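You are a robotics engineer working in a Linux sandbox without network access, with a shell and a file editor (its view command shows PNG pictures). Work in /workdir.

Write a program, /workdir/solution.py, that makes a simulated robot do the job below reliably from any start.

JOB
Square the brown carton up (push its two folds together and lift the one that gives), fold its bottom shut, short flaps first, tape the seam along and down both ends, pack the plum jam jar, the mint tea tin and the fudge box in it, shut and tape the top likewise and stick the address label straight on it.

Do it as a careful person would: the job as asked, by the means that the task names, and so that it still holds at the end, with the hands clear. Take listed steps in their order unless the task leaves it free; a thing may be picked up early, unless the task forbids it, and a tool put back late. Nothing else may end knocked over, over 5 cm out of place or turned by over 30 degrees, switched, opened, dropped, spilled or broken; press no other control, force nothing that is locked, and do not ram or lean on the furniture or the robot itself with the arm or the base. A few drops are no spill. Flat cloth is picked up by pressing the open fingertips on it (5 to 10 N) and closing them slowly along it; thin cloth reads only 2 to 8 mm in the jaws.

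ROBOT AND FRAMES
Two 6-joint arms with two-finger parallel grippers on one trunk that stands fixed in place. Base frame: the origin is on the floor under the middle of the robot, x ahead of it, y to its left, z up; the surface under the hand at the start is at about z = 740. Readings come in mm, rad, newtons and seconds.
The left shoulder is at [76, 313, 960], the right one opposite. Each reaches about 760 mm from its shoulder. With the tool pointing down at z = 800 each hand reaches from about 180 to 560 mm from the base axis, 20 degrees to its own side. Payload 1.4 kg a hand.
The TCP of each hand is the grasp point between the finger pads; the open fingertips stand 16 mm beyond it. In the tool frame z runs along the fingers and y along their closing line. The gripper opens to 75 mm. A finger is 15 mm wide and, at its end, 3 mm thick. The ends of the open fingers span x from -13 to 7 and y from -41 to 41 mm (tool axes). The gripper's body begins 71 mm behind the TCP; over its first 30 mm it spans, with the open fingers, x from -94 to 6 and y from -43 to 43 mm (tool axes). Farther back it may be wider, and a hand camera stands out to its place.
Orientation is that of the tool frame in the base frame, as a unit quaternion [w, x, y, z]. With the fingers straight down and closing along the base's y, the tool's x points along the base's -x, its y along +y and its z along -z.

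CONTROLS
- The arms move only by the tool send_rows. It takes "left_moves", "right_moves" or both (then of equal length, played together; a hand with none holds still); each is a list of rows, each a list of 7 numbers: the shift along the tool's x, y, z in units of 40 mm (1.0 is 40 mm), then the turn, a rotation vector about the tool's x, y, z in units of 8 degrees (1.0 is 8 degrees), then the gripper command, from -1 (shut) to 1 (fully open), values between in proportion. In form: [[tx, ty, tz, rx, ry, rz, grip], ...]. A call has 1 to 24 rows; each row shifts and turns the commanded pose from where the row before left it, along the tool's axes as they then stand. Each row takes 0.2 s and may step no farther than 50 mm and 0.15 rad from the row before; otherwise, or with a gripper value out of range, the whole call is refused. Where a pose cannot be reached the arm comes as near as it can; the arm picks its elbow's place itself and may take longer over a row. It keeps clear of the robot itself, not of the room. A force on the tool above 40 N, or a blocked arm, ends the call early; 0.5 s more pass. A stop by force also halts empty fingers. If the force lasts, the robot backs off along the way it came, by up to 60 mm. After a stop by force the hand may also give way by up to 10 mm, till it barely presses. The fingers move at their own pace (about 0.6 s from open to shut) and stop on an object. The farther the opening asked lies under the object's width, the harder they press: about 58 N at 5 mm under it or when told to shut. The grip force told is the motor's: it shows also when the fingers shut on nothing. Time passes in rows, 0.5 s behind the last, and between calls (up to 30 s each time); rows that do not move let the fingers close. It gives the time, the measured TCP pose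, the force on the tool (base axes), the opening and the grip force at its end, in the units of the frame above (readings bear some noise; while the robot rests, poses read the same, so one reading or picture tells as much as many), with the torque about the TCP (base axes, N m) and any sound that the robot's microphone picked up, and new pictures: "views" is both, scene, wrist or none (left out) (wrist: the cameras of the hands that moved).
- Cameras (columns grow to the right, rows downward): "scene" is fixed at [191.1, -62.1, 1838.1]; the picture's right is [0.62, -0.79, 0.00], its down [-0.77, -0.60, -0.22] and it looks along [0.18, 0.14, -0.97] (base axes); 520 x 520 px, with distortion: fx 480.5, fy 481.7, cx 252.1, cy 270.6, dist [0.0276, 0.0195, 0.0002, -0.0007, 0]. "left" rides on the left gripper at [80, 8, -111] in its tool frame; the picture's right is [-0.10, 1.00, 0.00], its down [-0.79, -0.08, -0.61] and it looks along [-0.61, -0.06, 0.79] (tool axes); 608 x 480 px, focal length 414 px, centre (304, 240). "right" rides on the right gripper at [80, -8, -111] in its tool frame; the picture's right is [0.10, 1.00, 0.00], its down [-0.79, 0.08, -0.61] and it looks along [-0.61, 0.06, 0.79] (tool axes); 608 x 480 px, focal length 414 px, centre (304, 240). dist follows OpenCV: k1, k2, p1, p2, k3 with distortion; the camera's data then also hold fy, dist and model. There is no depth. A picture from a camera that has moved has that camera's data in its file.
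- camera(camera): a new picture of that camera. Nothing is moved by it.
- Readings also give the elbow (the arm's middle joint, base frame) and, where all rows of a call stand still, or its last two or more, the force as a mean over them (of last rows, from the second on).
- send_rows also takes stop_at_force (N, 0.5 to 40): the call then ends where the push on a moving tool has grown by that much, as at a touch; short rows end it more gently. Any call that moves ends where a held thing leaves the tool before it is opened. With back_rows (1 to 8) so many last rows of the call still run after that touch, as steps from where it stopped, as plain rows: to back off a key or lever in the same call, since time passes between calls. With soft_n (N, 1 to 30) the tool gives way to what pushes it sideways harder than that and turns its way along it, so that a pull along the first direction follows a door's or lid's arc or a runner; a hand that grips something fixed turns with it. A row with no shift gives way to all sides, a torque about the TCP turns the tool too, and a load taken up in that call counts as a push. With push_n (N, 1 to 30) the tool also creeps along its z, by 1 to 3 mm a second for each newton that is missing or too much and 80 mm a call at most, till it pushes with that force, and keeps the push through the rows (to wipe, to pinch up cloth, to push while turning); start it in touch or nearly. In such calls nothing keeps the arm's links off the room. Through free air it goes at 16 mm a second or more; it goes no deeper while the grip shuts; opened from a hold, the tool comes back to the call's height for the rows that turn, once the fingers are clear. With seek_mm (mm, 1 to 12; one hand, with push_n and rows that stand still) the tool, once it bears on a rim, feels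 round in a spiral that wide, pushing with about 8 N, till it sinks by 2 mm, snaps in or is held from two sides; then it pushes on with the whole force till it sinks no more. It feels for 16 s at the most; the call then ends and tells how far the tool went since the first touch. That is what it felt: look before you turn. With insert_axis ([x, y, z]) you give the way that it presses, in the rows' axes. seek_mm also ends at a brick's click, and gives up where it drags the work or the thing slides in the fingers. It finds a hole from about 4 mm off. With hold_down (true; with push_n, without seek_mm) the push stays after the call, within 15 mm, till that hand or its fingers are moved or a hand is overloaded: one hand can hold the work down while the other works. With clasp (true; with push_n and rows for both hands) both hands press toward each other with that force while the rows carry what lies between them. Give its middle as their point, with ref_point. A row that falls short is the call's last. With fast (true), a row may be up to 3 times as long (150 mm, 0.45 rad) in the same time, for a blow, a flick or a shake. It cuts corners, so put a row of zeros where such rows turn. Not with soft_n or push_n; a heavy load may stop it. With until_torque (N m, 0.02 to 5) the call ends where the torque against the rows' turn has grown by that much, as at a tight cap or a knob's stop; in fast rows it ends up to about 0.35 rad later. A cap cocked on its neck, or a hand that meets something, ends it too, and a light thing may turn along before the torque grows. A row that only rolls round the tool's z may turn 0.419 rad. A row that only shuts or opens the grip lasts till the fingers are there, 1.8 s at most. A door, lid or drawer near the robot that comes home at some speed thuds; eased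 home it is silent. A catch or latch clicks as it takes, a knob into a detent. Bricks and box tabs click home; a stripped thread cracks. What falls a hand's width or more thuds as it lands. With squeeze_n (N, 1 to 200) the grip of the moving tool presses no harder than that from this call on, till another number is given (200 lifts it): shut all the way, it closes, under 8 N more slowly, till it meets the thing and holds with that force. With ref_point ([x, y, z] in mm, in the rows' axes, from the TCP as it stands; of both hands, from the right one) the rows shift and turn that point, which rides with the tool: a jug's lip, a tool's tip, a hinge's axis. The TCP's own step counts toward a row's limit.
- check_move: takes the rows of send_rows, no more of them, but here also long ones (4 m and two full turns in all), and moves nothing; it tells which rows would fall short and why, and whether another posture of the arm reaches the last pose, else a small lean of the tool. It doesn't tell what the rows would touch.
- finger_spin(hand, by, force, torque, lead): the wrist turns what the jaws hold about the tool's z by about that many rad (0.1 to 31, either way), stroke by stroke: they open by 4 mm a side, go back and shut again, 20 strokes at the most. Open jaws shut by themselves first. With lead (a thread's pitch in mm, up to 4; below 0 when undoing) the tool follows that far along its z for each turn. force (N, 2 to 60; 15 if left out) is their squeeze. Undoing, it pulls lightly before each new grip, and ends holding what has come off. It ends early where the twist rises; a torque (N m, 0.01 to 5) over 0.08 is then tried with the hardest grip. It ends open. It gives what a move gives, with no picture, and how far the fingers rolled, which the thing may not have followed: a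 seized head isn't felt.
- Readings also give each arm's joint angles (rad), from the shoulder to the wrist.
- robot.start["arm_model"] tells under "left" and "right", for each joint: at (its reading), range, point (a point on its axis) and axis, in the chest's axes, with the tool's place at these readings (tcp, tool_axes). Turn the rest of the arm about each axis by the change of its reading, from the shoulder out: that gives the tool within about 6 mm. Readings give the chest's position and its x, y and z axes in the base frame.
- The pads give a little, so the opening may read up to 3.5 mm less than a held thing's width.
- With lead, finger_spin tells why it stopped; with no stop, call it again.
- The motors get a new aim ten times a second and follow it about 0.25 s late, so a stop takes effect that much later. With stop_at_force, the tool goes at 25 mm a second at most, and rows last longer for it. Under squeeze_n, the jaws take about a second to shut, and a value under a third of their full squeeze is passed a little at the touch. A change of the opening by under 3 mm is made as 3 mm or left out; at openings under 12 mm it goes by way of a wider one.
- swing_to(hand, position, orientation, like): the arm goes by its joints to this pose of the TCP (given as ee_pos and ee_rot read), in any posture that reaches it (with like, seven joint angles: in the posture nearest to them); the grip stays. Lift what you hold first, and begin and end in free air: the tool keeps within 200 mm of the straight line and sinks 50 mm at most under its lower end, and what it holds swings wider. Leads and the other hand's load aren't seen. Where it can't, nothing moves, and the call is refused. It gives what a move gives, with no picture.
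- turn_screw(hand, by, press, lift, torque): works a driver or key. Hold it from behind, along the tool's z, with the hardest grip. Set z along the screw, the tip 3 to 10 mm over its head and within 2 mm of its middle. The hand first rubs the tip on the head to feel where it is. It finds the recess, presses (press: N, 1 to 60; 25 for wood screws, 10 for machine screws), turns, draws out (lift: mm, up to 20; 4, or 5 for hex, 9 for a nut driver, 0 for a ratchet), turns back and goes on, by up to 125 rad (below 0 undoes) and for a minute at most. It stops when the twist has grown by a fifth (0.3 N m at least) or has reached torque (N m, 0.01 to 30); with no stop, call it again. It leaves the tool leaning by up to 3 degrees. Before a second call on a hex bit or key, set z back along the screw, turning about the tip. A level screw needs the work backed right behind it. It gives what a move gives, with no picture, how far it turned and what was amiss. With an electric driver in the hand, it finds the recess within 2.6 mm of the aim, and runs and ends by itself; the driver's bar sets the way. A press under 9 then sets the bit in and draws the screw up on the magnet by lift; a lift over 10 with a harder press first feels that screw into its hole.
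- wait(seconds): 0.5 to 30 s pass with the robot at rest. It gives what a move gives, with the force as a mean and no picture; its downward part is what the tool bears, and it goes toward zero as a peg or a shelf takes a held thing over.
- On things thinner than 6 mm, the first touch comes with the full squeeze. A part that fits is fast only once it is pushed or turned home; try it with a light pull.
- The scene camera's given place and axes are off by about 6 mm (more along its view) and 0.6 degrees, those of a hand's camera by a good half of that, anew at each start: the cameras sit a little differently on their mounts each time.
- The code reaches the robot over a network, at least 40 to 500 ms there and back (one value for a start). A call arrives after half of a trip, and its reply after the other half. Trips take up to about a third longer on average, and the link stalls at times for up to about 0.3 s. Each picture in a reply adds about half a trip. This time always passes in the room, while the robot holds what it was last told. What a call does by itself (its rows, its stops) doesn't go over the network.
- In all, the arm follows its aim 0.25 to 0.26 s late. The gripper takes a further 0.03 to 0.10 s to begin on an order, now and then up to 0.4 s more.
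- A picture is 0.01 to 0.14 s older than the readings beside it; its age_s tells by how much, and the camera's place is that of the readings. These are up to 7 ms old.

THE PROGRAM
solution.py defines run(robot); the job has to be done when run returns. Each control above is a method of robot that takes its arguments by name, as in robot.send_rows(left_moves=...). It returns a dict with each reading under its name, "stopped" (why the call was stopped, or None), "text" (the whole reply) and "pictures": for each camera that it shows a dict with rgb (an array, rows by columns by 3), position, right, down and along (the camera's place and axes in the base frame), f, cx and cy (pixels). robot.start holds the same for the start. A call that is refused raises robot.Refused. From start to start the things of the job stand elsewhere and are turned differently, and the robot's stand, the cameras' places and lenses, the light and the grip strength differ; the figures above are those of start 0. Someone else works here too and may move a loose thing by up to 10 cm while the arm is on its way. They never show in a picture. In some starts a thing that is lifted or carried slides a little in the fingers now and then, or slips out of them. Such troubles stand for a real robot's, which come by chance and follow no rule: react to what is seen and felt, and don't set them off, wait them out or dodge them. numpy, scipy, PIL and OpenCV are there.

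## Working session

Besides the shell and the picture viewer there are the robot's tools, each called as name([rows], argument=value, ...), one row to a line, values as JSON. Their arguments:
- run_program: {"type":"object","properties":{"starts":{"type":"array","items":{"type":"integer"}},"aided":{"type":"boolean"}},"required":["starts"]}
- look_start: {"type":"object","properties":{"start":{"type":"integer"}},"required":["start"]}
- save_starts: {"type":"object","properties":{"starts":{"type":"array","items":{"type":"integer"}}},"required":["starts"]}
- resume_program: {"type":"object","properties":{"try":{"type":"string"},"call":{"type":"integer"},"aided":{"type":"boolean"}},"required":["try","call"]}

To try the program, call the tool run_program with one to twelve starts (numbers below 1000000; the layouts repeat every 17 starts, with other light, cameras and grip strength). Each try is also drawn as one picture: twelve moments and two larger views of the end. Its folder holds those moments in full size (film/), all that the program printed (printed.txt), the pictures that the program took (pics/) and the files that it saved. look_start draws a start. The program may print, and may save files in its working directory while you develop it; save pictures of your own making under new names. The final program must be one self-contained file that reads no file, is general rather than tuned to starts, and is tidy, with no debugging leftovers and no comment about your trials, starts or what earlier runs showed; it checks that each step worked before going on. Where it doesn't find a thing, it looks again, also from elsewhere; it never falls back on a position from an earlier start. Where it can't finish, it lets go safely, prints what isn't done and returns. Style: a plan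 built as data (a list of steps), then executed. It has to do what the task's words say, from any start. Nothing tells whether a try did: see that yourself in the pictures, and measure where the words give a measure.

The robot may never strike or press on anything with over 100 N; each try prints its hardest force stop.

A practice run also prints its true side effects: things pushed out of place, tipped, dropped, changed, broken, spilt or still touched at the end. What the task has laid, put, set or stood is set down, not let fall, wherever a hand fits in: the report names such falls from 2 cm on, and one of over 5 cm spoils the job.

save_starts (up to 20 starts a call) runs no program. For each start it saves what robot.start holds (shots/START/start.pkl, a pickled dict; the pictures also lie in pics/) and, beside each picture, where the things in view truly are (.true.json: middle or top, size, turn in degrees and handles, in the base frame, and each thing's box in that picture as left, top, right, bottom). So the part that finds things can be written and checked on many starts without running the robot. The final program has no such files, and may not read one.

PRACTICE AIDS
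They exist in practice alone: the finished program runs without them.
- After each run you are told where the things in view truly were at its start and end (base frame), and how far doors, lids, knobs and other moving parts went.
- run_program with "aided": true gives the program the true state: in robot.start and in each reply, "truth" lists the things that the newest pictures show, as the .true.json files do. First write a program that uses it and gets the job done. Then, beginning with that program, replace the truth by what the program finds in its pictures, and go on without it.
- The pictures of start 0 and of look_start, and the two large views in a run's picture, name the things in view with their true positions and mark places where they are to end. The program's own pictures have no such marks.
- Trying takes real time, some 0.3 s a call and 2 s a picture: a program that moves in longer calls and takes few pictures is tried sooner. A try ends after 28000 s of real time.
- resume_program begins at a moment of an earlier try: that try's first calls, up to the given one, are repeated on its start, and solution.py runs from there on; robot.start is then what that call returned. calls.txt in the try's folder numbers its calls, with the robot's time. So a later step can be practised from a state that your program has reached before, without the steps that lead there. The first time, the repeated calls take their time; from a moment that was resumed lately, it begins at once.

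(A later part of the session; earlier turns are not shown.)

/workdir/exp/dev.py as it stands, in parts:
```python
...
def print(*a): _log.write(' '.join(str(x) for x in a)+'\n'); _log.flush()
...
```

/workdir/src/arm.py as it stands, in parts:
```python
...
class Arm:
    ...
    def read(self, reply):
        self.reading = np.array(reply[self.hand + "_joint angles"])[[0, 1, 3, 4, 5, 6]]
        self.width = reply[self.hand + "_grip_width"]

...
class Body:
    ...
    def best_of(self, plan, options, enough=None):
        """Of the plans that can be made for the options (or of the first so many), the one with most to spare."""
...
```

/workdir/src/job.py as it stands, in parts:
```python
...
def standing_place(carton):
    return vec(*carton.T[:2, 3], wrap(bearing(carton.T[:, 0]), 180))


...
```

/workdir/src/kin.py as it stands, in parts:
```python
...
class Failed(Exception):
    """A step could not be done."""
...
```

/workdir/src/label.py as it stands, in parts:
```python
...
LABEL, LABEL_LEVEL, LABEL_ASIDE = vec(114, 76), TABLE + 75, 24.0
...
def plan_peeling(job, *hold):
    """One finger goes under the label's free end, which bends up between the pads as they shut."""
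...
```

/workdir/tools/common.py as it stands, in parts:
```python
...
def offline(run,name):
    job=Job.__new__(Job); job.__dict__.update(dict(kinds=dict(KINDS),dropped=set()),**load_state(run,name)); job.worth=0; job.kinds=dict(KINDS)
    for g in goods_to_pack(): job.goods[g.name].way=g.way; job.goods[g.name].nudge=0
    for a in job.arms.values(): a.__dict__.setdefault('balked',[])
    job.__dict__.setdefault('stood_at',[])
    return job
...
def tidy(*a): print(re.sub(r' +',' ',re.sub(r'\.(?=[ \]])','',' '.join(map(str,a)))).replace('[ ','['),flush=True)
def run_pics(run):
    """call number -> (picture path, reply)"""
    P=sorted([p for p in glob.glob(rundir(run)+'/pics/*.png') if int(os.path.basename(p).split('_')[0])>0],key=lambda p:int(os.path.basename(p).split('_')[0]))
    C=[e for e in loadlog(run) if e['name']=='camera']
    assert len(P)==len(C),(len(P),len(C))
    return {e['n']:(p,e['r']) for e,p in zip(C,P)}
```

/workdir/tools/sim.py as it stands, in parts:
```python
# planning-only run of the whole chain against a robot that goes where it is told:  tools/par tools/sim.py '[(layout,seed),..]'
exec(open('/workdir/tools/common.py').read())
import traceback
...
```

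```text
truly, at the start (base frame, mm): brown carton middle [463.0, 69.0, 742.0], turned -70.0 degrees; plum jam jar middle [590.0, 291.0, 778.0], turned 120.0 degrees; brown carton inside top [421.0, 54.0, 818.0], turned -70.0 degrees; mint tea tin middle [537.0, 382.0, 779.0], turned 120.0 degrees; fudge box middle [635.0, 381.0, 764.0], turned 122.0 degrees; address label middle [523.0, -301.0, 815.0], turned -90.0 degrees; brown carton front bottom flap middle [379.0, 39.0, 742.0], turned to 0.0 degrees (shut 90.0, open 0.0); brown carton left bottom flap middle [371.0, 73.0, 748.0], turned to 0.0 degrees (shut 90.0, open 0.0); brown carton back bottom flap middle [430.0, -103.0, 751.0], turned to 0.0 degrees (shut 90.0, open 0.0); brown carton left wall middle [451.0, 102.0, 748.0], turned to 2.0 degrees (shut 90.0, open 0.0); brown carton back wall middle [514.0, -73.0, 751.0], turned to 178.0 degrees (shut 90.0, open 0.0); brown carton left top flap middle [531.0, 130.0, 748.0], turned to 0.0 degrees (shut 90.0, open 0.0); brown carton front top flap middle [547.0, 99.0, 742.0], turned to 0.0 degrees (shut 90.0, open 0.0); brown carton back top flap middle [597.0, -42.0, 751.0], turned to 0.0 degrees (shut 90.0, open 0.0); label feeder middle [549.0, -301.0, 777.0], turned -90.0 degrees
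truly, at the end (base frame, mm): brown carton middle [487.0, 124.0, 792.0], turned -18.0 degrees; address label middle [457.0, 21.0, 845.0], turned -109.0 degrees; brown carton left top flap middle [394.0, 75.0, 839.0], turned to 89.9 degrees (shut 90.0, open 0.0); brown carton back top flap middle [453.0, 14.0, 843.0], turned to 90.3 degrees (shut 90.0, open 0.0); brown carton left wall middle [357.0, 86.0, 792.0], turned to 89.0 degrees (shut 90.0, open 0.0); brown carton front top flap middle [475.0, 88.0, 843.0], turned to 90.3 degrees (shut 90.0, open 0.0); brown carton back wall middle [441.0, -22.0, 792.0], turned to 91.0 degrees (shut 90.0, open 0.0); brown carton right top flap middle [533.0, 27.0, 839.0], turned to 89.9 degrees (shut 90.0, open 0.0); brown carton right wall middle [570.0, 16.0, 792.0], turned to 89.0 degrees (shut 90.0, open 0.0); label feeder middle [549.0, -301.0, 777.0], turned -90.0 degrees; gift tray middle [597.0, 359.0, 746.0], turned 120.0 degrees
truly, parts that move: brown carton front bottom flap turns from 90 (shut) to 0 (open) degrees: 0 at the start, -1.2 to 90.3 on the way, 90 at the end; brown carton left bottom flap turns from 90 (shut) to 0 (open) degrees: 0 at the start, 0 to 104.7 on the way, 89.7 at the end; brown carton back bottom flap turns from 90 (shut) to 0 (open) degrees: 0 at the start, -11 to 90.3 on the way, 90 at the end; brown carton left wall turns from 90 (shut) to 0 (open) degrees: 2 at the start, 2 to 135 on the way, 89 at the end; brown carton back wall turns from 90 (shut) to 0 (open) degrees: 178 at the start, 45 to 178 on the way, 91 at the end; brown carton left top flap turns from 90 (shut) to 0 (open) degrees: 0 at the start, 0 to 159.1 on the way, 89.9 at the end; brown carton front top flap turns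 from 90 (shut) to 0 (open) degrees: 0 at the start, -1.2 to 90.3 on the way, 90.3 at the end; brown carton back top flap turns from 90 (shut) to 0 (open) degrees: 0 at the start, -1 to 90.3 on the way, 90.3 at the end

start 428: the program ran to its end; ended at 1727 s after 743 calls; force stops 0; side effects: none; picture: runs/121_start428/film.png
truly, at the start (base frame, mm): brown carton middle [466.0, 23.0, 742.0], turned -114.0 degrees; plum jam jar middle [590.0, 258.0, 778.0], turned 178.0 degrees; brown carton inside top [426.0, 41.0, 818.0], turned -114.0 degrees; mint tea tin middle [485.0, 262.0, 779.0], turned 178.0 degrees; fudge box middle [538.0, 345.0, 764.0], turned -180.0 degrees; address label middle [534.0, -308.0, 815.0], turned -95.0 degrees; blue tape gun middle [445.0, -507.0, 769.0], turned -13.0 degrees; label feeder middle [560.0, -310.0, 777.0], turned -95.0 degrees; brown carton right wall middle [391.0, -146.0, 744.0], turned to 2.0 degrees (shut 90.0, open 0.0); brown carton right top flap middle [468.0, -181.0, 744.0], turned to -0.0 degrees (shut 90.0, open 0.0); brown carton right bottom flap middle [313.0, -111.0, 744.0], turned to -0.0 degrees (shut 90.0, open 0.0); brown carton back wall middle [405.0, -114.0, 751.0], turned to 178.0 degrees (shut 90.0, open 0.0); brown carton back top flap middle [486.0, -150.0, 751.0], turned to 0.0 degrees (shut 90.0, open 0.0); brown carton back bottom flap middle [324.0, -78.0, 751.0], turned to 0.0 degrees (shut 90.0, open 0.0); gift tray middle [536.0, 300.0, 746.0], turned 178.0 degrees
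truly, at the end (base frame, mm): brown carton middle [479.0, 142.0, 792.0], turned -15.0 degrees; address label middle [458.0, 39.0, 845.0], turned -105.0 degrees; brown carton left top flap middle [391.0, 87.0, 839.0], turned to 89.9 degrees (shut 90.0, open 0.0); brown carton back top flap middle [455.0, 29.0, 843.0], turned to 90.2 degrees (shut 90.0, open 0.0); brown carton front top flap middle [469.0, 105.0, 843.0], turned to 90.2 degrees (shut 90.0, open 0.0); brown carton left wall middle [354.0, 95.0, 792.0], turned to 87.7 degrees (shut 90.0, open 0.0); brown carton back wall middle [445.0, -8.0, 792.0], turned to 92.3 degrees (shut 90.0, open 0.0); brown carton right top flap middle [533.0, 46.0, 839.0], turned to 89.9 degrees (shut 90.0, open 0.0); brown carton left bottom flap middle [391.0, 87.0, 745.0], turned to 89.7 degrees (shut 90.0, open 0.0); brown carton back bottom flap middle [455.0, 29.0, 742.0], turned to 90.0 degrees (shut 90.0, open 0.0); brown carton right wall middle [570.0, 38.0, 792.0], turned to 87.7 degrees (shut 90.0, open 0.0); gift tray middle [536.0, 300.0, 746.0], turned 178.0 degrees; label feeder middle [560.0, -310.0, 777.0], turned -95.0 degrees; carton leaflet middle [748.0, -185.0, 873.0], turned -89.0 degrees
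truly, parts that move: brown carton right wall turns from 90 (shut) to 0 (open) degrees: 2 at the start, 2 to 135 on the way, 87.7 at the end; brown carton right top flap turns from 90 (shut) to 0 (open) degrees: -0 at the start, -0.1 to 108 on the way, 89.9 at the end; brown carton right bottom flap turns from 90 (shut) to 0 (open) degrees: -0 at the start, -0.6 to 159.7 on the way, 89.7 at the end; brown carton back wall turns from 90 (shut) to 0 (open) degrees: 178 at the start, 45 to 178 on the way, 92.3 at the end; brown carton back top flap turns from 90 (shut) to 0 (open) degrees: 0 at the start, -0.2 to 90.3 on the way, 90.2 at the end; brown carton back bottom flap turns from 90 (shut) to 0 (open) degrees: 0 at the start, -11.3 to 90.3 on the way, 90 at the end; brown carton left bottom flap turns from 90 (shut) to 0 (open) degrees: 0 at the start, 0 to 104.6 on the way, 89.7 at the end; brown carton front bottom flap turns from 90 (shut) to 0 (open) degrees: 0 at the start, 0 to 90.3 on the way, 90.1 at the end

start 429: the program ran to its end; ended at 1706 s after 775 calls; force stops 0; side effects: none; picture: runs/121_start429/film.png
truly, at the start (base frame, mm): brown carton middle [400.0, 92.0, 742.0], turned -92.0 degrees; plum jam jar middle [444.0, 467.0, 778.0], turned -49.0 degrees; brown carton inside top [356.0, 94.0, 818.0], turned -92.0 degrees; mint tea tin middle [513.0, 389.0, 779.0], turned -49.0 degrees; fudge box middle [416.0, 370.0, 764.0], turned -47.0 degrees; address label middle [465.0, -257.0, 815.0], turned -78.0 degrees; brown carton back bottom flap middle [306.0, -54.0, 751.0], turned to 0.0 degrees (shut 90.0, open 0.0); brown carton back wall middle [395.0, -58.0, 751.0], turned to 178.0 degrees (shut 90.0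, open 0.0); brown carton front bottom flap middle [311.0, 95.0, 742.0], turned to 0.0 degrees (shut 90.0, open 0.0); brown carton left bottom flap middle [317.0, 130.0, 748.0], turned to 0.0 degrees (shut 90.0, open 0.0); brown carton back top flap middle [483.0, -61.0, 751.0], turned to 0.0 degrees (shut 90.0, open 0.0); brown carton left wall middle [402.0, 127.0, 748.0], turned to 2.0 degrees (shut 90.0, open 0.0); brown carton front top flap middle [489.0, 89.0, 742.0], turned to 0.0 degrees (shut 90.0, open 0.0); brown carton left top flap middle [486.0, 124.0, 748.0], turned to 0.0 degrees (shut 90.0, open 0.0); label feeder middle [490.0, -251.0, 777.0], turned -78.0 degrees; gift tray middle [450.0, 400.0, 746.0], turned -49.0 degrees
truly, at the end (base frame, mm): brown carton middle [480.0, 122.0, 792.0], turned -21.0 degrees; address label middle [442.0, 26.0, 845.0], turned -111.0 degrees; brown carton left top flap middle [384.0, 77.0, 839.0], turned to 90.0 degrees (shut 90.0, open 0.0); brown carton back top flap middle [439.0, 15.0, 843.0], turned to 90.2 degrees (shut 90.0, open 0.0); brown carton left wall middle [348.0, 91.0, 792.0], turned to 90.0 degrees (shut 90.0, open 0.0); brown carton front top flap middle [467.0, 87.0, 843.0], turned to 90.3 degrees (shut 90.0, open 0.0); brown carton back wall middle [425.0, -21.0, 792.0], turned to 90.0 degrees (shut 90.0, open 0.0); brown carton right top flap middle [522.0, 24.0, 839.0], turned to 90.0 degrees (shut 90.0, open 0.0); label feeder middle [490.0, -251.0, 777.0], turned -78.0 degrees; brown carton right wall middle [557.0, 10.0, 792.0], turned to 90.0 degrees (shut 90.0, open 0.0); gift tray middle [450.0, 400.0, 746.0], turned -49.0 degrees; blue tape gun middle [352.0, -459.0, 769.0], turned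 -4.0 degrees
truly, parts that move: brown carton back bottom flap turns from 90 (shut) to 0 (open) degrees: 0 at the start, -17.1 to 90.3 on the way, 90 at the end; brown carton back wall turns from 90 (shut) to 0 (open) degrees: 178 at the start, 45 to 178 on the way, 90 at the end; brown carton front bottom flap turns from 90 (shut) to 0 (open) degrees: 0 at the start, 0 to 90.3 on the way, 90 at the end; brown carton left bottom flap turns from 90 (shut) to 0 (open) degrees: 0 at the start, -0.6 to 103.2 on the way, 89.7 at the end; brown carton back top flap turns from 90 (shut) to 0 (open) degrees: 0 at the start, -0.9 to 90.3 on the way, 90.2 at the end; brown carton left wall turns from 90 (shut) to 0 (open) degrees: 2 at the start, 2 to 135 on the way, 90 at the end; brown carton front top flap turns from 90 (shut) to 0 (open) degrees: 0 at the start, -0.9 to 90.3 on the way, 90.3 at the end; brown carton left top flap turns from 90 (shut) to 0 (open) degrees: 0 at the start, -0.9 to 162.1 on the way, 90 at the end

start 430: the program ran to its end; ended at 1605 s after 747 calls; force stops 0; side effects: none; picture: runs/121_start430/film.png
truly, at the start (base frame, mm): brown carton middle [455.0, 100.0, 742.0], turned -90.0 degrees; plum jam jar middle [629.0, 470.0, 778.0], turned -42.0 degrees; brown carton inside top [410.0, 100.0, 818.0], turned -90.0 degrees; mint tea tin middle [707.0, 399.0, 779.0], turned -42.0 degrees; fudge box middle [613.0, 370.0, 764.0], turned -40.0 degrees; address label middle [524.0, -255.0, 815.0], turned -90.0 degrees; brown carton back bottom flap middle [366.0, -50.0, 751.0], turned to 0.0 degrees (shut 90.0, open 0.0); brown carton front bottom flap middle [366.0, 100.0, 742.0], turned to 0.0 degrees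 (shut 90.0, open 0.0); brown carton back wall middle [455.0, -50.0, 751.0], turned to 178.0 degrees (shut 90.0, open 0.0); brown carton left bottom flap middle [370.0, 135.0, 748.0], turned to 0.0 degrees (shut 90.0, open 0.0); brown carton left wall middle [455.0, 135.0, 748.0], turned to 2.0 degrees (shut 90.0, open 0.0); brown carton back top flap middle [544.0, -50.0, 751.0], turned to 0.0 degrees (shut 90.0, open 0.0); brown carton front top flap middle [544.0, 100.0, 742.0], turned to 0.0 degrees (shut 90.0, open 0.0); brown carton left top flap middle [540.0, 135.0, 748.0], turned to 0.0 degrees (shut 90.0, open 0.0); label feeder middle [550.0, -255.0, 777.0], turned -90.0 degrees
truly, at the end (base frame, mm): brown carton middle [484.0, 129.0, 792.0], turned -20.0 degrees; address label middle [452.0, 28.0, 845.0], turned -110.0 degrees; brown carton left top flap middle [391.0, 82.0, 839.0], turned to 90.0 degrees (shut 90.0, open 0.0); brown carton back top flap middle [449.0, 19.0, 843.0], turned to 90.3 degrees (shut 90.0, open 0.0); brown carton left wall middle [355.0, 93.0, 792.0], turned to 88.1 degrees (shut 90.0, open 0.0); brown carton front top flap middle [471.0, 93.0, 843.0], turned to 90.3 degrees (shut 90.0, open 0.0); brown carton back wall middle [436.0, -17.0, 792.0], turned to 91.9 degrees (shut 90.0, open 0.0); brown carton right top flap middle [529.0, 30.0, 839.0], turned to 89.9 degrees (shut 90.0, open 0.0); brown carton right wall middle [565.0, 18.0, 792.0], turned to 88.1 degrees (shut 90.0, open 0.0); label feeder middle [550.0, -255.0, 777.0], turned -90.0 degrees; blue tape gun middle [490.0, -411.0, 769.0], turned -1.0 degrees
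truly, parts that move: brown carton back bottom flap turns from 90 (shut) to 0 (open) degrees: 0 at the start, -10.8 to 90.3 on the way, 90 at the end; brown carton front bottom flap turns from 90 (shut) to 0 (open) degrees: 0 at the start, -0.1 to 90.3 on the way, 90 at the end; brown carton back wall turns from 90 (shut) to 0 (open) degrees: 178 at the start, 45 to 178 on the way, 91.9 at the end; brown carton left bottom flap turns from 90 (shut) to 0 (open) degrees: 0 at the start, 0 to 103.4 on the way, 89.7 at the end; brown carton left wall turns from 90 (shut) to 0 (open) degrees: 2 at the start, 2 to 135 on the way, 88.1 at the end; brown carton back top flap turns from 90 (shut) to 0 (open) degrees: 0 at the start, -8.4 to 90.3 on the way, 90.3 at the end; brown carton front top flap turns from 90 (shut) to 0 (open) degrees: 0 at the start, -0.9 to 90.3 on the way, 90.3 at the end; brown carton left top flap turns from 90 (shut) to 0 (open) degrees: 0 at the start, 0 to 161.6 on the way, 90 at the end

start 431: the program ran to its end; ended at 1723 s after 745 calls; force stops 0; side effects: none; picture: runs/121_start431/film.png
truly, at the start (base frame, mm): brown carton middle [437.0, 173.0, 742.0], turned -96.0 degrees; plum jam jar middle [514.0, 402.0, 778.0], turned 101.0 degrees; brown carton inside top [393.0, 178.0, 818.0], turned -96.0 degrees; mint tea tin middle [494.0, 505.0, 779.0], turned 101.0 degrees; fudge box middle [587.0, 472.0, 764.0], turned 103.0 degrees; address label middle [535.0, -198.0, 815.0], turned -97.0 degrees; brown carton back bottom flap middle [332.0, 34.0, 751.0], turned to 0.0 degrees (shut 90.0, open 0.0); brown carton back wall middle [421.0, 24.0, 751.0], turned to 178.0 degrees (shut 90.0, open 0.0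); brown carton front bottom flap middle [349.0, 183.0, 742.0], turned to 0.0 degrees (shut 90.0, open 0.0); brown carton left bottom flap middle [357.0, 217.0, 748.0], turned to 0.0 degrees (shut 90.0, open 0.0); brown carton back top flap middle [509.0, 14.0, 751.0], turned to 0.0 degrees (shut 90.0, open 0.0); brown carton left wall middle [441.0, 208.0, 748.0], turned to 2.0 degrees (shut 90.0, open 0.0); brown carton front top flap middle [526.0, 163.0, 742.0], turned to 0.0 degrees (shut 90.0, open 0.0); brown carton left top flap middle [525.0, 199.0, 748.0], turned to 0.0 degrees (shut 90.0, open 0.0); label feeder middle [561.0, -201.0, 777.0], turned -97.0 degrees
truly, at the end (base frame, mm): brown carton middle [490.0, 153.0, 792.0], turned -20.0 degrees; address label middle [459.0, 51.0, 845.0], turned -110.0 degrees; brown carton left top flap middle [397.0, 106.0, 839.0], turned to 90.0 degrees (shut 90.0, open 0.0); brown carton back top flap middle [455.0, 43.0, 843.0], turned to 90.3 degrees (shut 90.0, open 0.0); brown carton left wall middle [361.0, 117.0, 792.0], turned to 88.7 degrees (shut 90.0, open 0.0); brown carton front top flap middle [478.0, 117.0, 843.0], turned to 90.3 degrees (shut 90.0, open 0.0); brown carton back wall middle [442.0, 7.0, 792.0], turned to 91.3 degrees (shut 90.0, open 0.0); brown carton right top flap middle [535.0, 55.0, 839.0], turned to 90.0 degrees (shut 90.0, open 0.0); brown carton back bottom flap middle [455.0, 43.0, 742.0], turned to 90.0 degrees (shut 90.0, open 0.0); label feeder middle [561.0, -201.0, 777.0], turned -97.0 degrees; brown carton right wall middle [572.0, 43.0, 792.0], turned to 88.7 degrees (shut 90.0, open 0.0); blue tape gun middle [445.0, -379.0, 769.0], turned -12.0 degrees; gift tray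 middle [543.0, 464.0, 746.0], turned 101.0 degrees
truly, parts that move: brown carton back bottom flap turns from 90 (shut) to 0 (open) degrees: 0 at the start, -9.9 to 90.3 on the way, 90 at the end; brown carton back wall turns from 90 (shut) to 0 (open) degrees: 178 at the start, 45 to 178 on the way, 91.3 at the end; brown carton front bottom flap turns from 90 (shut) to 0 (open) degrees: 0 at the start, 0 to 90.3 on the way, 90.3 at the end; brown carton left bottom flap turns from 90 (shut) to 0 (open) degrees: 0 at the start, 0 to 105.6 on the way, 89.7 at the end; brown carton back top flap turns from 90 (shut) to 0 (open) degrees: 0 at the start, -2.4 to 90.3 on the way, 90.3 at the end; brown carton left wall turns from 90 (shut) to 0 (open) degrees: 2 at the start, 2 to 135 on the way, 88.7 at the end; brown carton front top flap turns from 90 (shut) to 0 (open) degrees: 0 at the start, -0.7 to 90.3 on the way, 90.3 at the end; brown carton left top flap turns from 90 (shut) to 0 (open) degrees: 0 at the start, 0 to 162.5 on the way, 90 at the end

start 432: the program ran to its end; ended at 1734 s after 735 calls; force stops 0; side effects: none; picture: runs/121_start432/film.png
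truly, at the start (base frame, mm): brown carton middle [521.0, 78.0, 742.0], turned -70.0 degrees; plum jam jar middle [443.0, 323.0, 778.0], turned 57.0 degrees; brown carton inside top [480.0, 63.0, 818.0], turned -70.0 degrees; mint tea tin middle [499.0, 412.0, 779.0], turned 57.0 degrees; fudge box middle [544.0, 324.0, 764.0], turned 59.0 degrees; address label middle [559.0, -257.0, 815.0], turned -98.0 degrees; brown carton front bottom flap middle [438.0, 47.0, 742.0], turned to 0.0 degrees (shut 90.0, open 0.0); brown carton left bottom flap middle [430.0, 82.0, 748.0], turned to 0.0 degrees (shut 90.0, open 0.0); brown carton back bottom flap middle [490.0, -93.0, 751.0], turned to 0.0 degrees (shut 90.0, open 0.0); brown carton right bottom flap middle [506.0, -125.0, 744.0], turned to -0.0 degrees (shut 90.0, open 0.0); brown carton left wall middle [509.0, 111.0, 748.0], turned to 2.0 degrees (shut 90.0, open 0.0); brown carton back wall middle [574.0, -62.0, 751.0], turned to 178.0 degrees (shut 90.0, open 0.0); gift tray middle [506.0, 348.0, 746.0], turned 57.0 degrees; label feeder middle [585.0, -260.0, 777.0], turned -98.0 degrees; brown carton left top flap middle [589.0, 141.0, 748.0], turned to 0.0 degrees (shut 90.0, open 0.0); brown carton front top flap middle [605.0, 109.0, 742.0], turned to 0.0 degrees (shut 90.0, open 0.0)
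truly, at the end (base frame, mm): brown carton middle [483.0, 115.0, 792.0], turned -14.0 degrees; address label middle [461.0, 16.0, 845.0], turned -104.0 degrees; brown carton left top flap middle [394.0, 57.0, 839.0], turned to 89.9 degrees (shut 90.0, open 0.0); brown carton back top flap middle [456.0, 2.0, 843.0], turned to 90.2 degrees (shut 90.0, open 0.0); brown carton front top flap middle [474.0, 77.0, 843.0], turned to 90.3 degrees (shut 90.0, open 0.0); brown carton left wall middle [356.0, 66.0, 792.0], turned to 89.7 degrees (shut 90.0, open 0.0); brown carton back wall middle [447.0, -35.0, 792.0], turned to 90.3 degrees (shut 90.0, open 0.0); brown carton right top flap middle [537.0, 22.0, 839.0], turned to 89.9 degrees (shut 90.0, open 0.0); brown carton right wall middle [574.0, 13.0, 792.0], turned to 89.7 degrees (shut 90.0, open 0.0); label feeder middle [585.0, -260.0, 777.0], turned -98.0 degrees; gift tray middle [506.0, 348.0, 746.0], turned 57.0 degrees
truly, parts that move: brown carton front bottom flap turns from 90 (shut) to 0 (open) degrees: 0 at the start, 0 to 90.3 on the way, 90 at the end; brown carton left bottom flap turns from 90 (shut) to 0 (open) degrees: 0 at the start, 0 to 105.1 on the way, 89.8 at the end; brown carton back bottom flap turns from 90 (shut) to 0 (open) degrees: 0 at the start, -10.5 to 90.3 on the way, 90 at the end; brown carton right bottom flap turns from 90 (shut) to 0 (open) degrees: -0 at the start, -0.5 to 161.8 on the way, 89.7 at the end; brown carton left wall turns from 90 (shut) to 0 (open) degrees: 2 at the start, 2 to 135 on the way, 89.7 at the end; brown carton back wall turns from 90 (shut) to 0 (open) degrees: 178 at the start, 45 to 178 on the way, 90.3 at the end; brown carton left top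 flap turns from 90 (shut) to 0 (open) degrees: 0 at the start, 0 to 160.4 on the way, 89.9 at the end; brown carton front top flap turns from 90 (shut) to 0 (open) degrees: 0 at the start, -0.2 to 90.3 on the way, 90.3 at the end

start 433: the program ran to its end; ended at 1758 s after 815 calls; force stops 0; side effects: none; picture: runs/121_start433/film.png
truly, at the start (base frame, mm): brown carton middle [382.0, 91.0, 742.0], turned -75.0 degrees; plum jam jar middle [616.0, 450.0, 778.0], turned -108.0 degrees; brown carton inside top [339.0, 79.0, 818.0], turned -75.0 degrees; mint tea tin middle [583.0, 350.0, 779.0], turned -108.0 degrees; fudge box middle [518.0, 424.0, 764.0], turned -106.0 degrees; address label middle [537.0, -268.0, 815.0], turned -85.0 degrees; brown carton back bottom flap middle [336.0, -77.0, 751.0], turned to 0.0 degrees (shut 90.0, open 0.0); brown carton front bottom flap middle [296.0, 67.0, 742.0], turned to 0.0 degrees (shut 90.0, open 0.0); brown carton left bottom flap middle [290.0, 102.0, 748.0], turned to 0.0 degrees (shut 90.0, open 0.0); brown carton back wall middle [421.0, -54.0, 751.0], turned to 178.0 degrees (shut 90.0, open 0.0); brown carton left wall middle [372.0, 125.0, 748.0], turned to 2.0 degrees (shut 90.0, open 0.0); brown carton back top flap middle [507.0, -30.0, 751.0], turned to 0.0 degrees (shut 90.0, open 0.0); brown carton front top flap middle [467.0, 114.0, 742.0], turned to 0.0 degrees (shut 90.0, open 0.0); brown carton left top flap middle [454.0, 147.0, 748.0], turned to 0.0 degrees (shut 90.0, open 0.0); gift tray middle [561.0, 410.0, 746.0], turned -108.0 degrees; label feeder middle [563.0, -266.0, 777.0], turned -85.0 degrees
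truly, at the end (base frame, mm): brown carton middle [442.0, 147.0, 792.0], turned -10.0 degrees; address label middle [425.0, 46.0, 845.0], turned -100.0 degrees; brown carton left top flap middle [360.0, 85.0, 839.0], turned to 90.0 degrees (shut 90.0, open 0.0); brown carton back top flap middle [429.0, 33.0, 843.0], turned to 90.3 degrees (shut 90.0, open 0.0); brown carton front top flap middle [436.0, 110.0, 843.0], turned to 90.3 degrees (shut 90.0, open 0.0); brown carton left wall middle [322.0, 90.0, 792.0], turned to 87.6 degrees (shut 90.0, open 0.0); brown carton back wall middle [422.0, -5.0, 792.0], turned to 92.4 degrees (shut 90.0, open 0.0); brown carton right top flap middle [505.0, 58.0, 839.0], turned to 90.0 degrees (shut 90.0, open 0.0); brown carton back bottom flap middle [429.0, 33.0, 742.0], turned to 90.0 degrees (shut 90.0, open 0.0); brown carton right wall middle [542.0, 53.0, 792.0], turned to 87.6 degrees (shut 90.0, open 0.0); label feeder middle [563.0, -266.0, 777.0], turned -85.0 degrees; gift tray middle [561.0, 410.0, 746.0], turned -108.0 degrees; blue tape gun middle [430.0, -432.0, 769.0], turned -5.0 degrees
truly, parts that move: brown carton back bottom flap turns from 90 (shut) to 0 (open) degrees: 0 at the start, -10.7 to 90.3 on the way, 90 at the end; brown carton front bottom flap turns from 90 (shut) to 0 (open) degrees: 0 at the start, 0 to 90.3 on the way, 90 at the end; brown carton left bottom flap turns from 90 (shut) to 0 (open) degrees: 0 at the start, 0 to 105 on the way, 89.8 at the end; brown carton back wall turns from 90 (shut) to 0 (open) degrees: 178 at the start, 45 to 178 on the way, 92.4 at the end; brown carton left wall turns from 90 (shut) to 0 (open) degrees: 2 at the start, 2 to 135 on the way,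 87.6 at the end; brown carton back top flap turns from 90 (shut) to 0 (open) degrees: 0 at the start, -1.2 to 90.3 on the way, 90.3 at the end; brown carton front top flap turns from 90 (shut) to 0 (open) degrees: 0 at the start, -0.8 to 90.3 on the way, 90.3 at the end; brown carton left top flap turns from 90 (shut) to 0 (open) degrees: 0 at the start, 0 to 164.8 on the way, 90 at the end

start 436: the program ran to its end; ended at 2180 s after 884 calls; force stops 0; side effects: none; picture: runs/121_start436/film.png
truly, at the start (base frame, mm): plum jam jar middle [564.0, -176.0, 778.0], turned 98.0 degrees; brown carton inside top [219.0, -169.0, 818.0], turned -111.0 degrees; mint tea tin middle [550.0, -72.0, 779.0], turned 98.0 degrees; fudge box middle [641.0, -110.0, 764.0], turned 100.0 degrees; address label middle [87.0, -529.0, 815.0], turned -142.0 degrees; brown carton back wall middle [207.0, -324.0, 751.0], turned to 178.0 degrees (shut 90.0, open 0.0); brown carton back top flap middle [290.0, -357.0, 751.0], turned to 0.0 degrees (shut 90.0, open 0.0); brown carton back bottom flap middle [124.0, -292.0, 751.0], turned to 0.0 degrees (shut 90.0, open 0.0); brown carton front top flap middle [344.0, -217.0, 742.0], turned to 0.0 degrees (shut 90.0, open 0.0); brown carton left wall middle [274.0, -152.0, 748.0], turned to 2.0 degrees (shut 90.0, open 0.0); brown carton left top flap middle [353.0, -183.0, 748.0], turned to 0.0 degrees (shut 90.0, open 0.0); brown carton front bottom flap middle [178.0, -153.0, 742.0], turned to 0.0 degrees (shut 90.0, open 0.0); brown carton left bottom flap middle [194.0, -121.0, 748.0], turned to 0.0 degrees (shut 90.0, open 0.0); label feeder middle [103.0, -549.0, 777.0], turned -142.0 degrees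; carton leaflet middle [398.0, -612.0, 873.0], turned -143.0 degrees
truly, at the end (base frame, mm): brown carton middle [400.0, -73.0, 792.0], turned -67.0 degrees; address label middle [324.0, -110.0, 845.0], turned -68.0 degrees; brown carton back top flap middle [295.0, -120.0, 843.0], turned to 90.2 degrees (shut 90.0, open 0.0); brown carton right top flap middle [358.0, -172.0, 839.0], turned to 89.9 degrees (shut 90.0, open 0.0); brown carton front top flap middle [365.0, -88.0, 843.0], turned to 90.3 degrees (shut 90.0, open 0.0); brown carton back wall middle [259.0, -135.0, 792.0], turned to 91.0 degrees (shut 90.0, open 0.0); brown carton left top flap middle [302.0, -36.0, 839.0], turned to 89.9 degrees (shut 90.0, open 0.0); brown carton right wall middle [373.0, -207.0, 792.0], turned to 89.0 degrees (shut 90.0, open 0.0); brown carton left wall middle [286.0, -1.0, 792.0], turned to 89.0 degrees (shut 90.0, open 0.0); gift tray middle [604.0, -137.0, 746.0], turned 96.0 degrees
truly, parts that move: brown carton back wall turns from 90 (shut) to 0 (open) degrees: 178 at the start, 45 to 178 on the way, 91 at the end; brown carton back top flap turns from 90 (shut) to 0 (open) degrees: 0 at the start, -10.6 to 90.3 on the way, 90.2 at the end; brown carton back bottom flap turns from 90 (shut) to 0 (open) degrees: 0 at the start, -11.5 to 90.3 on the way, 90 at the end; brown carton front top flap turns from 90 (shut) to 0 (open) degrees: 0 at the start, 0 to 90.3 on the way, 90.3 at the end; brown carton left wall turns from 90 (shut) to 0 (open) degrees: 2 at the start, 2 to 135 on the way, 89 at the end; brown carton left top flap turns from 90 (shut) to 0 (open) degrees: 0 at the start, 0 to 159.3 on the way, 89.9 at the end; brown carton front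 bottom flap turns from 90 (shut) to 0 (open) degrees: 0 at the start, 0 to 90.3 on the way, 90 at the end; brown carton left bottom flap turns from 90 (shut) to 0 (open) degrees: 0 at the start, 0 to 109.2 on the way, 89.7 at the end

start 438: the program ran to its end; ended at 2041 s after 851 calls; force stops 0; side effects: none; picture: runs/121_start438/film.png
truly, at the start (base frame, mm): brown carton middle [246.0, -186.0, 742.0], turned -131.0 degrees; plum jam jar middle [533.0, -53.0, 778.0], turned -49.0 degrees; brown carton inside top [212.0, -157.0, 818.0], turned -131.0 degrees; mint tea tin middle [602.0, -132.0, 779.0], turned -49.0 degrees; fudge box middle [505.0, -150.0, 764.0], turned -47.0 degrees; address label middle [59.0, -560.0, 815.0], turned -135.0 degrees; brown carton back top flap middle [213.0, -358.0, 751.0], turned to 0.0 degrees (shut 90.0, open 0.0); brown carton back wall middle [147.0, -299.0, 751.0], turned to 178.0 degrees (shut 90.0, open 0.0); brown carton front top flap middle [312.0, -245.0, 742.0], turned to 0.0 degrees (shut 90.0, open 0.0); brown carton left top flap middle [333.0, -216.0, 748.0], turned to 0.0 degrees (shut 90.0, open 0.0); brown carton left wall middle [269.0, -160.0, 748.0], turned to 2.0 degrees (shut 90.0, open 0.0); brown carton back bottom flap middle [80.0, -240.0, 751.0], turned to 0.0 degrees (shut 90.0, open 0.0); carton leaflet middle [424.0, -622.0, 873.0], turned -130.0 degrees; brown carton front bottom flap middle [179.0, -128.0, 742.0], turned to 0.0 degrees (shut 90.0, open 0.0); label feeder middle [77.0, -579.0, 777.0], turned -135.0 degrees; brown carton left bottom flap middle [205.0, -104.0, 748.0], turned to 0.0 degrees (shut 90.0, open 0.0)
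truly, at the end (base frame, mm): brown carton middle [379.0, -230.0, 792.0], turned -55.0 degrees; address label middle [313.0, -285.0, 845.0], turned -52.0 degrees; brown carton back top flap middle [287.0, -299.0, 843.0], turned to 90.3 degrees (shut 90.0, open 0.0); brown carton left top flap middle [275.0, -215.0, 839.0], turned to 90.0 degrees (shut 90.0, open 0.0); brown carton back wall middle [255.0, -321.0, 792.0], turned to 91.2 degrees (shut 90.0, open 0.0); brown carton front top flap middle [348.0, -252.0, 843.0], turned to 90.2 degrees (shut 90.0, open 0.0); brown carton right top flap middle [359.0, -336.0, 839.0], turned to 89.9 degrees (shut 90.0, open 0.0); brown carton left wall middle [252.0, -184.0, 792.0], turned to 88.8 degrees (shut 90.0, open 0.0); brown carton right wall middle [382.0, -367.0, 792.0], turned to 88.8 degrees (shut 90.0, open 0.0); gift tray middle [548.0, -131.0, 746.0], turned -50.0 degrees; label feeder middle [77.0, -579.0, 777.0], turned -135.0 degrees; carton leaflet middle [424.0, -622.0, 873.0], turned -130.0 degrees
truly, parts that move: brown carton back top flap turns from 90 (shut) to 0 (open) degrees: 0 at the start, -6.1 to 90.3 on the way, 90.3 at the end; brown carton back wall turns from 90 (shut) to 0 (open) degrees: 178 at the start, 45 to 178 on the way, 91.2 at the end; brown carton front top flap turns from 90 (shut) to 0 (open) degrees: 0 at the start, -0.6 to 90.3 on the way, 90.2 at the end; brown carton left top flap turns from 90 (shut) to 0 (open) degrees: 0 at the start, 0 to 164.4 on the way, 90 at the end; brown carton left wall turns from 90 (shut) to 0 (open) degrees: 2 at the start, 2 to 135 on the way, 88.8 at the end; brown carton back bottom flap turns from 90 (shut) to 0 (open) degrees: 0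 at the start, -12.4 to 90.3 on the way, 90 at the end; brown carton front bottom flap turns from 90 (shut) to 0 (open) degrees: 0 at the start, 0 to 90.3 on the way, 90 at the end; brown carton left bottom flap turns from 90 (shut) to 0 (open) degrees: 0 at the start, -1.1 to 109.5 on the way, 89.7 at the end
```

```bash
cd /workdir && tools/t 121 | grep -v "heard: snap$\|held thing left the tool" | cut -c1-130; grep -c "^-- " runs/121_start*/out.txt | sed 's/.*start//; s/.out.txt//' | tr '\n' ' '
```

```text
## 424 (L16) DONE
28: NOTE 637 heard: snap, rip, snap
## 425 (L0) DONE
4: the fingertip missed the lower flap's rim
## 426 (L1) DONE
## 427 (L2) DONE
19: the fudge box slipped out of the fingers
21: no room or reach for the left hand
## 428 (L3) DONE
20: the plum jam jar met something on its way into the carton
28: NOTE 657 heard: snap, rip, snap, rip, snap, rip, snap
## 429 (L4) DONE
14: NOTE 322 right hand out of reach, approached as far as the arm can: row 1 (row 1: the arm can
15: NOTE 385 right hand out of reach, approached as far as the arm can: row 1 (row 1: the arm can
## 430 (L5) DONE
28: NOTE 658 heard: snap, rip, snap
## 431 (L6) DONE
28: NOTE 658 heard: snap, rip, snap, rip, snap, rip, snap
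## 432 (L7) DONE
## 433 (L8) DONE
28: NOTE 635 left hand out of reach, approached as far as the arm can: row 3 (row 3: the arm woul
28: the arm fell short of its way
## 436 (L11) DONE
19: no room or reach for the hands
## 438 (L13) DONE
4: the fingertip missed the lower flap's rim
28: NOTE 720 heard: snap, rip, snap
424:35 425:37 426:35 427:38 428:36 429:37 430:35 431:35 432:35 433:37 436:39 438:37 
```

```bash
cd /workdir && sed -n '/^-- 27/,/^-- 29/p' runs/121_start433/out.txt | grep -v "^== " | cut -c1-230; awk '$1>=628 && $1<=641 && $2!~/^look/' runs/121_start433/trace.txt | cut -c1-120; sed -n '/^-- 19/,/^-- 22/p' runs/121_start427/out.txt | grep -v "^== " | cut -c1-150;  sed -n '/^-- 19/,/^-- 20/p' runs/121_start436/out.txt | grep -v "^== "| cut -c1-150
```

```text
-- 27 bring the top within the tape gun's reach
-- 28 tape the top
     gun [0. 0. 0.] err [-3.   1.8  1. ]
  NOTE 635 left hand out of reach, approached as far as the arm can: row 3 (row 3: the arm would meet the robot's body; short by 5.0 mm and 0.017 rad)
  NOTE 636 heard: snap
trouble as I tape the top: the arm fell short of its way
     658 [390 54 794] y-15 sh92 [52 89 54 90] | err 4 1° sh-0 fl[0 0 0 1]
-- 27 bring the top within the tape gun's reach
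     677 [431 70 794] y-10 sh93 [54 89 54 90]
-- 28 tape the top
     683 locate gun True [ 277.6 -484.2   37.2] err [-4.4 -0.2  1.2]
     gun [0. 0. 0.] err [-4.5  0.4 -3. ]
  NOTE 727 heard: snap
     736 [430 71 794] y-10 sh93 [90 89 89 89] | err 4 1° sh0 fl[0 0 0 0]
-- 29 lay the tape gun down
628 tape_seam:2000 t1371 l [367.9 59.8 846.4] F[-0.7 0.6 -9.8] w30
629 tape_seam:2004 t1372 r [582.6 36. 998.1] F[-0.2 -0.3 0.8] w22
630 tape_seam:2004 t1373 r [580.9 36.5 999.6] F[-0.5 -0.4 0.5] w22
631 tape_seam:2004 t1374 r [ 578.3 36.8 1000.2] F[-0.3 -0.1 0.4] w22
632 brace:1995 t1375 l [371.7 60.4 845.9] F[ -0.4 0.4 -10.9] w30
633 roll:1988 t1380 r [ 534.7 49.2 1013.6] F[-7.4 -2. -0.6] w22
634 roll:1988 t1384 r [ 560.8 40.6 1055.8] F[ 0.3 0.6 -0.2] w22
635 brace:1995 t1385 l [371.2 60.5 845.7] F[ -2.7 0.8 -11.6] w30
636 follow:752 t1390 r [ 528.6 -358.4 926.5] F[ 1.2 0.3 -2.1] w22
637 follow:752 t1395 r [ 317.5 -453.4 822.3] F[ 0.4 0. -2. ] w22
638 put_gun_down:1531 t1396 r [ 316.7 -454.5 794.3] F[ 0.4 0.2 -1.6] w22
639 put_gun_down:1531 t1398 r [ 314.4 -453.8 775.4] F[ 0.2 0.3 -0.7] w22
640 put_gun_down:1531 t1399 r [ 314.7 -453.7 761.9] F[ 0.7 0.2 -1.6] w22
641 leave_handle:1486 t1400 r [ 315.9 -454.2 749.8] F[ 0.3 0.1 -0.8] w22
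-- 19 pack the fudge box
  STOP 422 stopped in row 5 (left hand): the held thing left the tool; the commanded pose is now the measured one
trouble as I pack the fudge box: the fudge box slipped out of the fingers
     431 [455 44 794] y-14 sh93 [2 1 0 3] | err 4 1° sh1 fl[ 1 1 -1 2]
-- 19 pack the fudge box
     439 see_near fudge box False [413.1 252.  -23.9] err [-72.9  66.  -17.9]
     held [-6.5  2.9  2.4] err [ 0.4 -0.3 -4.1] tilt 12 10 w 43.5
     477 [454 44 794] y-14 sh93 [ 2 0 -1 3] | err 4 1° sh1 fl[ 1 0 -1 2]
       fudge box [ 12.   -0.1 -27. ] tilt 0
-- 20 pack the plum jam jar
     held [-2.4  0.1  2. ] err [-1.8  1.4 -3.2] tilt 15 15 w 52.9
     515 [454 44 794] y-14 sh94 [ 2 0 -1 3] | err 5 1° sh1 fl[ 1 0 -1 2]
       plum jam jar [ 82.2  42.  -13. ] tilt 0
-- 21 pack the mint tea tin
     held [-8.1 -0.4  5.7] err [ 1.9  2.  -7.4] tilt 12 12 w 49.9
trouble as I pack the mint tea tin: no room or reach for the left hand
     539 [454 45 794] y-14 sh93 [ 1 -1 0 2] | err 6 1° sh0 fl[ 0 -1 0 0]
-- -1 make room for the hands
-- 21 pack the mint tea tin
     held [ 3.8 -1.2 -4.8] err [-1.3  2.4 -1.8] tilt 14 12 w 49.9
     563 [455 44 794] y-14 sh93 [ 2 0 -1 3] | err 4 1° sh1 fl[ 1 0 -1 2]
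       mint tea tin [ 84.6 -28.5 -12. ] tilt 0
-- 22 fold the top's near short flap
-- 19 pack the fudge box
trouble as I pack the fudge box: no room or reach for the hands
     431 [ 468 -100 794] y-33 sh93 [1 2 0 1]
-- -1 make room for the hands
     450 [ 465 -105 794] y-30 sh94 [ 1 1 -2 0] | err 4 1° sh1 fl[ 1 1 -3 0]
-- 19 pack the fudge box
trouble as I pack the fudge box: no room or reach for the hands
     464 [ 465 -106 794] y-31 sh94 [ 2 0 -2 0]
-- -1 make room for the hands
     481 [ 463 -106 794] y-28 sh93 [ 1 1 -2 0]
-- 19 pack the fudge box
     489 see_near fudge box True [ 678.3 -253.9  -36.9] err [-0.7  4.1  0.1]
     held [2.4 0.9 4.7] err [-0.1 -1.6 -3.9] tilt 14 14 w 43.5
     542 [ 459 -102 794] y-26 sh93 [ 1 2 -2 0]
       fudge box [ 14.6  -2.  -27. ] tilt 0
-- 20 pack the plum jam jar
```

```bash
cd /workdir && cat src/label.py; ls /workdir/*.png /workdir/*.md /workdir/notes* /tmp/leaf* 2>/dev/null
```

```text
# ---------------------------------------------------------------- the address label

# The label's frame: origin in the middle of the edge that overhangs the feeder, x along the label.
LABEL, LABEL_LEVEL, LABEL_ASIDE = vec(114, 76), TABLE + 75, 24.0
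LABEL_PINCH, LABEL_FREE, LABEL_DROOP = 15.0, 38.0, 12.0
LABEL_BALLS = np.array([(x, 0, z, 14) for x in (-28, 22) for z in (35, 65, 100)], float)


def holding_label(spots, dip, side, slant, aside):
    """Ways of the hand that has the label's end between its pads, one for each dip."""
    return tip_at(spots + aside * Y, (down(0, 90 - dip, side) @ ry(slant))[:, None])


def plan_peeling(job, *hold):
    """One finger goes under the label's free end, which bends up between the pads as they shut."""
    dip, back = grid(range(25, 66, 5), (35, 20, 6))
    before = np.c_[-back, 0 * back, np.minimum(back + 10, 24)]
    astride = vec(LABEL_PINCH, 0, 3) + np.outer(np.maximum(dip - 35, 0), (0.1, 0, -0.2))
    bent = LABEL_FREE * X + (LABEL_FREE - LABEL_PINCH) * np.c_[-cos(dip), 0 * dip, sin(dip)]
    spots = np.stack(np.broadcast_arrays(before, astride, bent, (LABEL_PINCH, 0, 45), (LABEL_PINCH + 10, 0, 125)), 1)
    paths = flat(*job.places["feeder"], LABEL_LEVEL) @ holding_label(spots, dip, *hold)
    return job.best("right", paths, 34, abs(dip - 30) / 25 + (35 - back) / 50, but=("arm", "label"), touching=("feeder",))


def plan_laying(job, carton, *hold):
    """The label's far edge touches first and sticks; then the fingers swing down round it."""
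    def plan(turn, aside):
        far = seam_of(carton) @ flat(0, aside, turn) @ flat(-LABEL[0] / 2, 0, 180)
        dip = np.arange(30.0, 46, 5)
        slopes = np.outer(dip + LABEL_DROOP, (1, 1, 0.7, 0.45, 0.25, 0.12, 0.12, 0.12))
        spots = (LABEL[0] - LABEL_PINCH) * np.stack([-cos(slopes), 0 * slopes, sin(slopes)], -1)
        spots += [45 * Z, 8 * Z, *np.zeros((4, 3)), (-22, 0, 3), (-50, 0, 25)]
        paths = far @ holding_label(spots, dip, *hold)
        return far, job.best("right", paths, 10, abs(dip - 35) / 30, want=8, but=("arm", "label"), touching=("carton",), load=NOTHING)

    with contextlib.suppress(Failed):
        return job.best_of(plan, itertools.product((0, 180), (LABEL_ASIDE, -LABEL_ASIDE)))
    job.worth -= 3
    return job.best_of(plan, ((90, 0), (-90, 0)))


def peel_label(job):
    def plan(side, slant, aside):
        plan_peeling(job, side, slant, aside)
        plan_laying(job, job.carton, side, slant, aside)
        job.worth -= abs(slant) / 12 + abs(aside) / 15
        return side, slant, aside

    find(job, "feeder")
    hold = job.best_of(plan, itertools.product((90, -90), range(-30, 31, 5), (0, -15, 15)))
    path = approach(job, "right", "feeder", 34, lambda: plan_peeling(job, *hold))
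    job.ease(right=path[1])
    job.move(step=4, opening=13, ramp=True, right=path[2])
    job.grasp("right", -1, 3, "label", path[0])
    job.move(step=8, hold=1, right=path[3:])
    job.arms["right"].load, job.label_hold = LABEL_BALLS, hold


def lay_label(job):
    far, path = plan_laying(job, job.carton, *job.label_hold)
    job.travel("right", path[0])
    job.ease(right=path[1])
    job.move(step=6, hold=1, right=path[2:6])
    job.release("right", 10, *path[6:])
    job.label = far @ pose(-LABEL[0] * X)


def press_label(job):
    """Dab the label down from end to end; rubbing would drag the carton along."""
    def plan(hand):
        yaw, lean = grid(range(0, 360, 180), range(-50, 51, 10))
        spots = apply(job.label, np.outer(np.linspace(LABEL[0] - 9, 9, 6), X))
        R = job.label[:3, :3] @ ry(lean) @ rz(yaw) @ FINGERS_DOWN
        paths = touch_at(spots, Z, R[:, None])
        return hand, job.best(hand, paths, 40, give(hand, paths[:, 0], Z) / 10, but=("arm",), touching=("carton",))

    hand, dabs = job.best_of(plan, zip(HANDS))
    job.park(OTHER[hand])
    job.travel(hand, shifted(dabs[0], 40 * Z), 40)
    way = [P for T in dabs for P in (shifted(T, 14 * Z), T, *[loaded(hand, T, -7 * Z)] * 3, T, shifted(T, 14 * Z))]
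    job.move(step=12, **{hand: way + [shifted(dabs[-1], 50 * Z)]})
```

```bash
cd /workdir && cat > /tmp/q.py <<'E'
exec(open('/workdir/tools/common.py').read())
def along(job,carton,*hold):
    src=open('/workdir/src/label.py').read()
    return _along(job,carton,*hold)
s=open('/workdir/src/label.py').read(); a=s.index('def plan_laying'); b=s.index('def peel_label')
exec(s[a:b].replace('def plan_laying','def lay_along').replace('    job.worth -= 3\n','    raise Failed("x")\n'))
exec(s[a:b].replace('def plan_laying','def lay_across').replace('itertools.product((0, 180), (LABEL_ASIDE, -LABEL_ASIDE))','[]').replace('    job.worth -= 3\n',''))
for run,st in eval(sys.argv[1]):
    job=offline(run,st); o=[]
    for f in (lay_along,lay_across):
        def plan(side,slant,aside):
            plan_peeling(job,side,slant,aside); w=job.worth; f(job,job.carton,side,slant,aside); w2=job.worth; job.worth-=abs(slant)/12+abs(aside)/15
            return side,slant,aside,round(w,1),round(w2-w,1)
        job.worth=0
        try: o.append((job.best_of(plan,itertools.product((90,-90),range(-30,31,5),(0,-15,15))),round(job.worth,1)))
        except Failed: o.append(None)
    tidy(run,st,standing_place(job.carton).round(),str(o).replace('np.float64',''))
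E
tools/par /tmp/q.py '[(r,s) for r in ("120_419","120_421","121_436","121_438") for s in ("31","33")]+[("121_430","31")]'; python3 - <<'E'
import cv2
a=cv2.imread('/workdir/runs/120_start413/film.png'); print(a.shape)
import glob
print(sorted(glob.glob('/workdir/runs/121_start430/pics/0[01]*.png'))[:30])
E
```

```text
120_419 31 [475 -80 -32] [None, ((-90, 15, -15, (-2.6), (0.0)), (-4.9))]
120_421 31 [432 -145 -37] [None, ((-90, 10, 0, (-2.4), (0.0)), (-3.2))]
121_436 31 [465 -95 -31] [None, ((-90, 10, -15, (-3.4), (0.0)), (-5.3))]
121_438 31 [439 -123 -47] [None, ((-90, 20, 0, (-1.5), (0.0)), (-3.2))]
121_430 31 [462 56 -19] [((90, 0, 0, (-0.1), (0.0)), (-0.1)), ((-90, 0, 0, (-0.4), (0.0)), (-0.4))]
120_419 33 [321 -137 -60] [None, ((-90, 20, -15, (-2.0), (-0.5)), (-5.2))]
120_421 33 [312 -236 -53] [None, ((-90, 25, -15, (-1.4), (-0.4)), (-4.9))]
121_436 33 [327 -103 -68] [None, ((-90, 25, -15, (-2.1), (-0.9)), (-6.2))]
121_438 33 [317 -273 -55] [None, ((-90, 20, -15, (-0.7), (0.0)), (-3.4))]
(1000, 1280, 3)
['/workdir/runs/121_start430/pics/000_left.png', '/workdir/runs/121_start430/pics/000_right.png', '/workdir/runs/121_start430/pics/000_scene.png', '/workdir/runs/121_start430/pics/003_scene.png', '/workdir/runs/121_start430/pics/005_left.png', '/workdir/runs/121_start430/pics/008_left.png', '/workdir/runs/121_start430/pics/010_left.png', '/workdir/runs/121_start430/pics/013_left.png', '/workdir/runs/121_start430/pics/015_left.png', '/workdir/runs/121_start430/pics/018_left.png']
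```

```bash
cd /workdir && ls -t /tmp/*leaf* /workdir/*/*leaf* 2>/dev/null | head; grep -l -i "leaflet" exp/*.py | head; ls runs | head -8; ls runs/001*/pics | head -40 | tr '\n' ' '
```

```text
exp/c1.py
002_start16
003_start16
004_start4
005_start5
006_start5
007_start0
008_start10
009_start10ls: cannot access 'runs/001*/pics': No such file or directory
```

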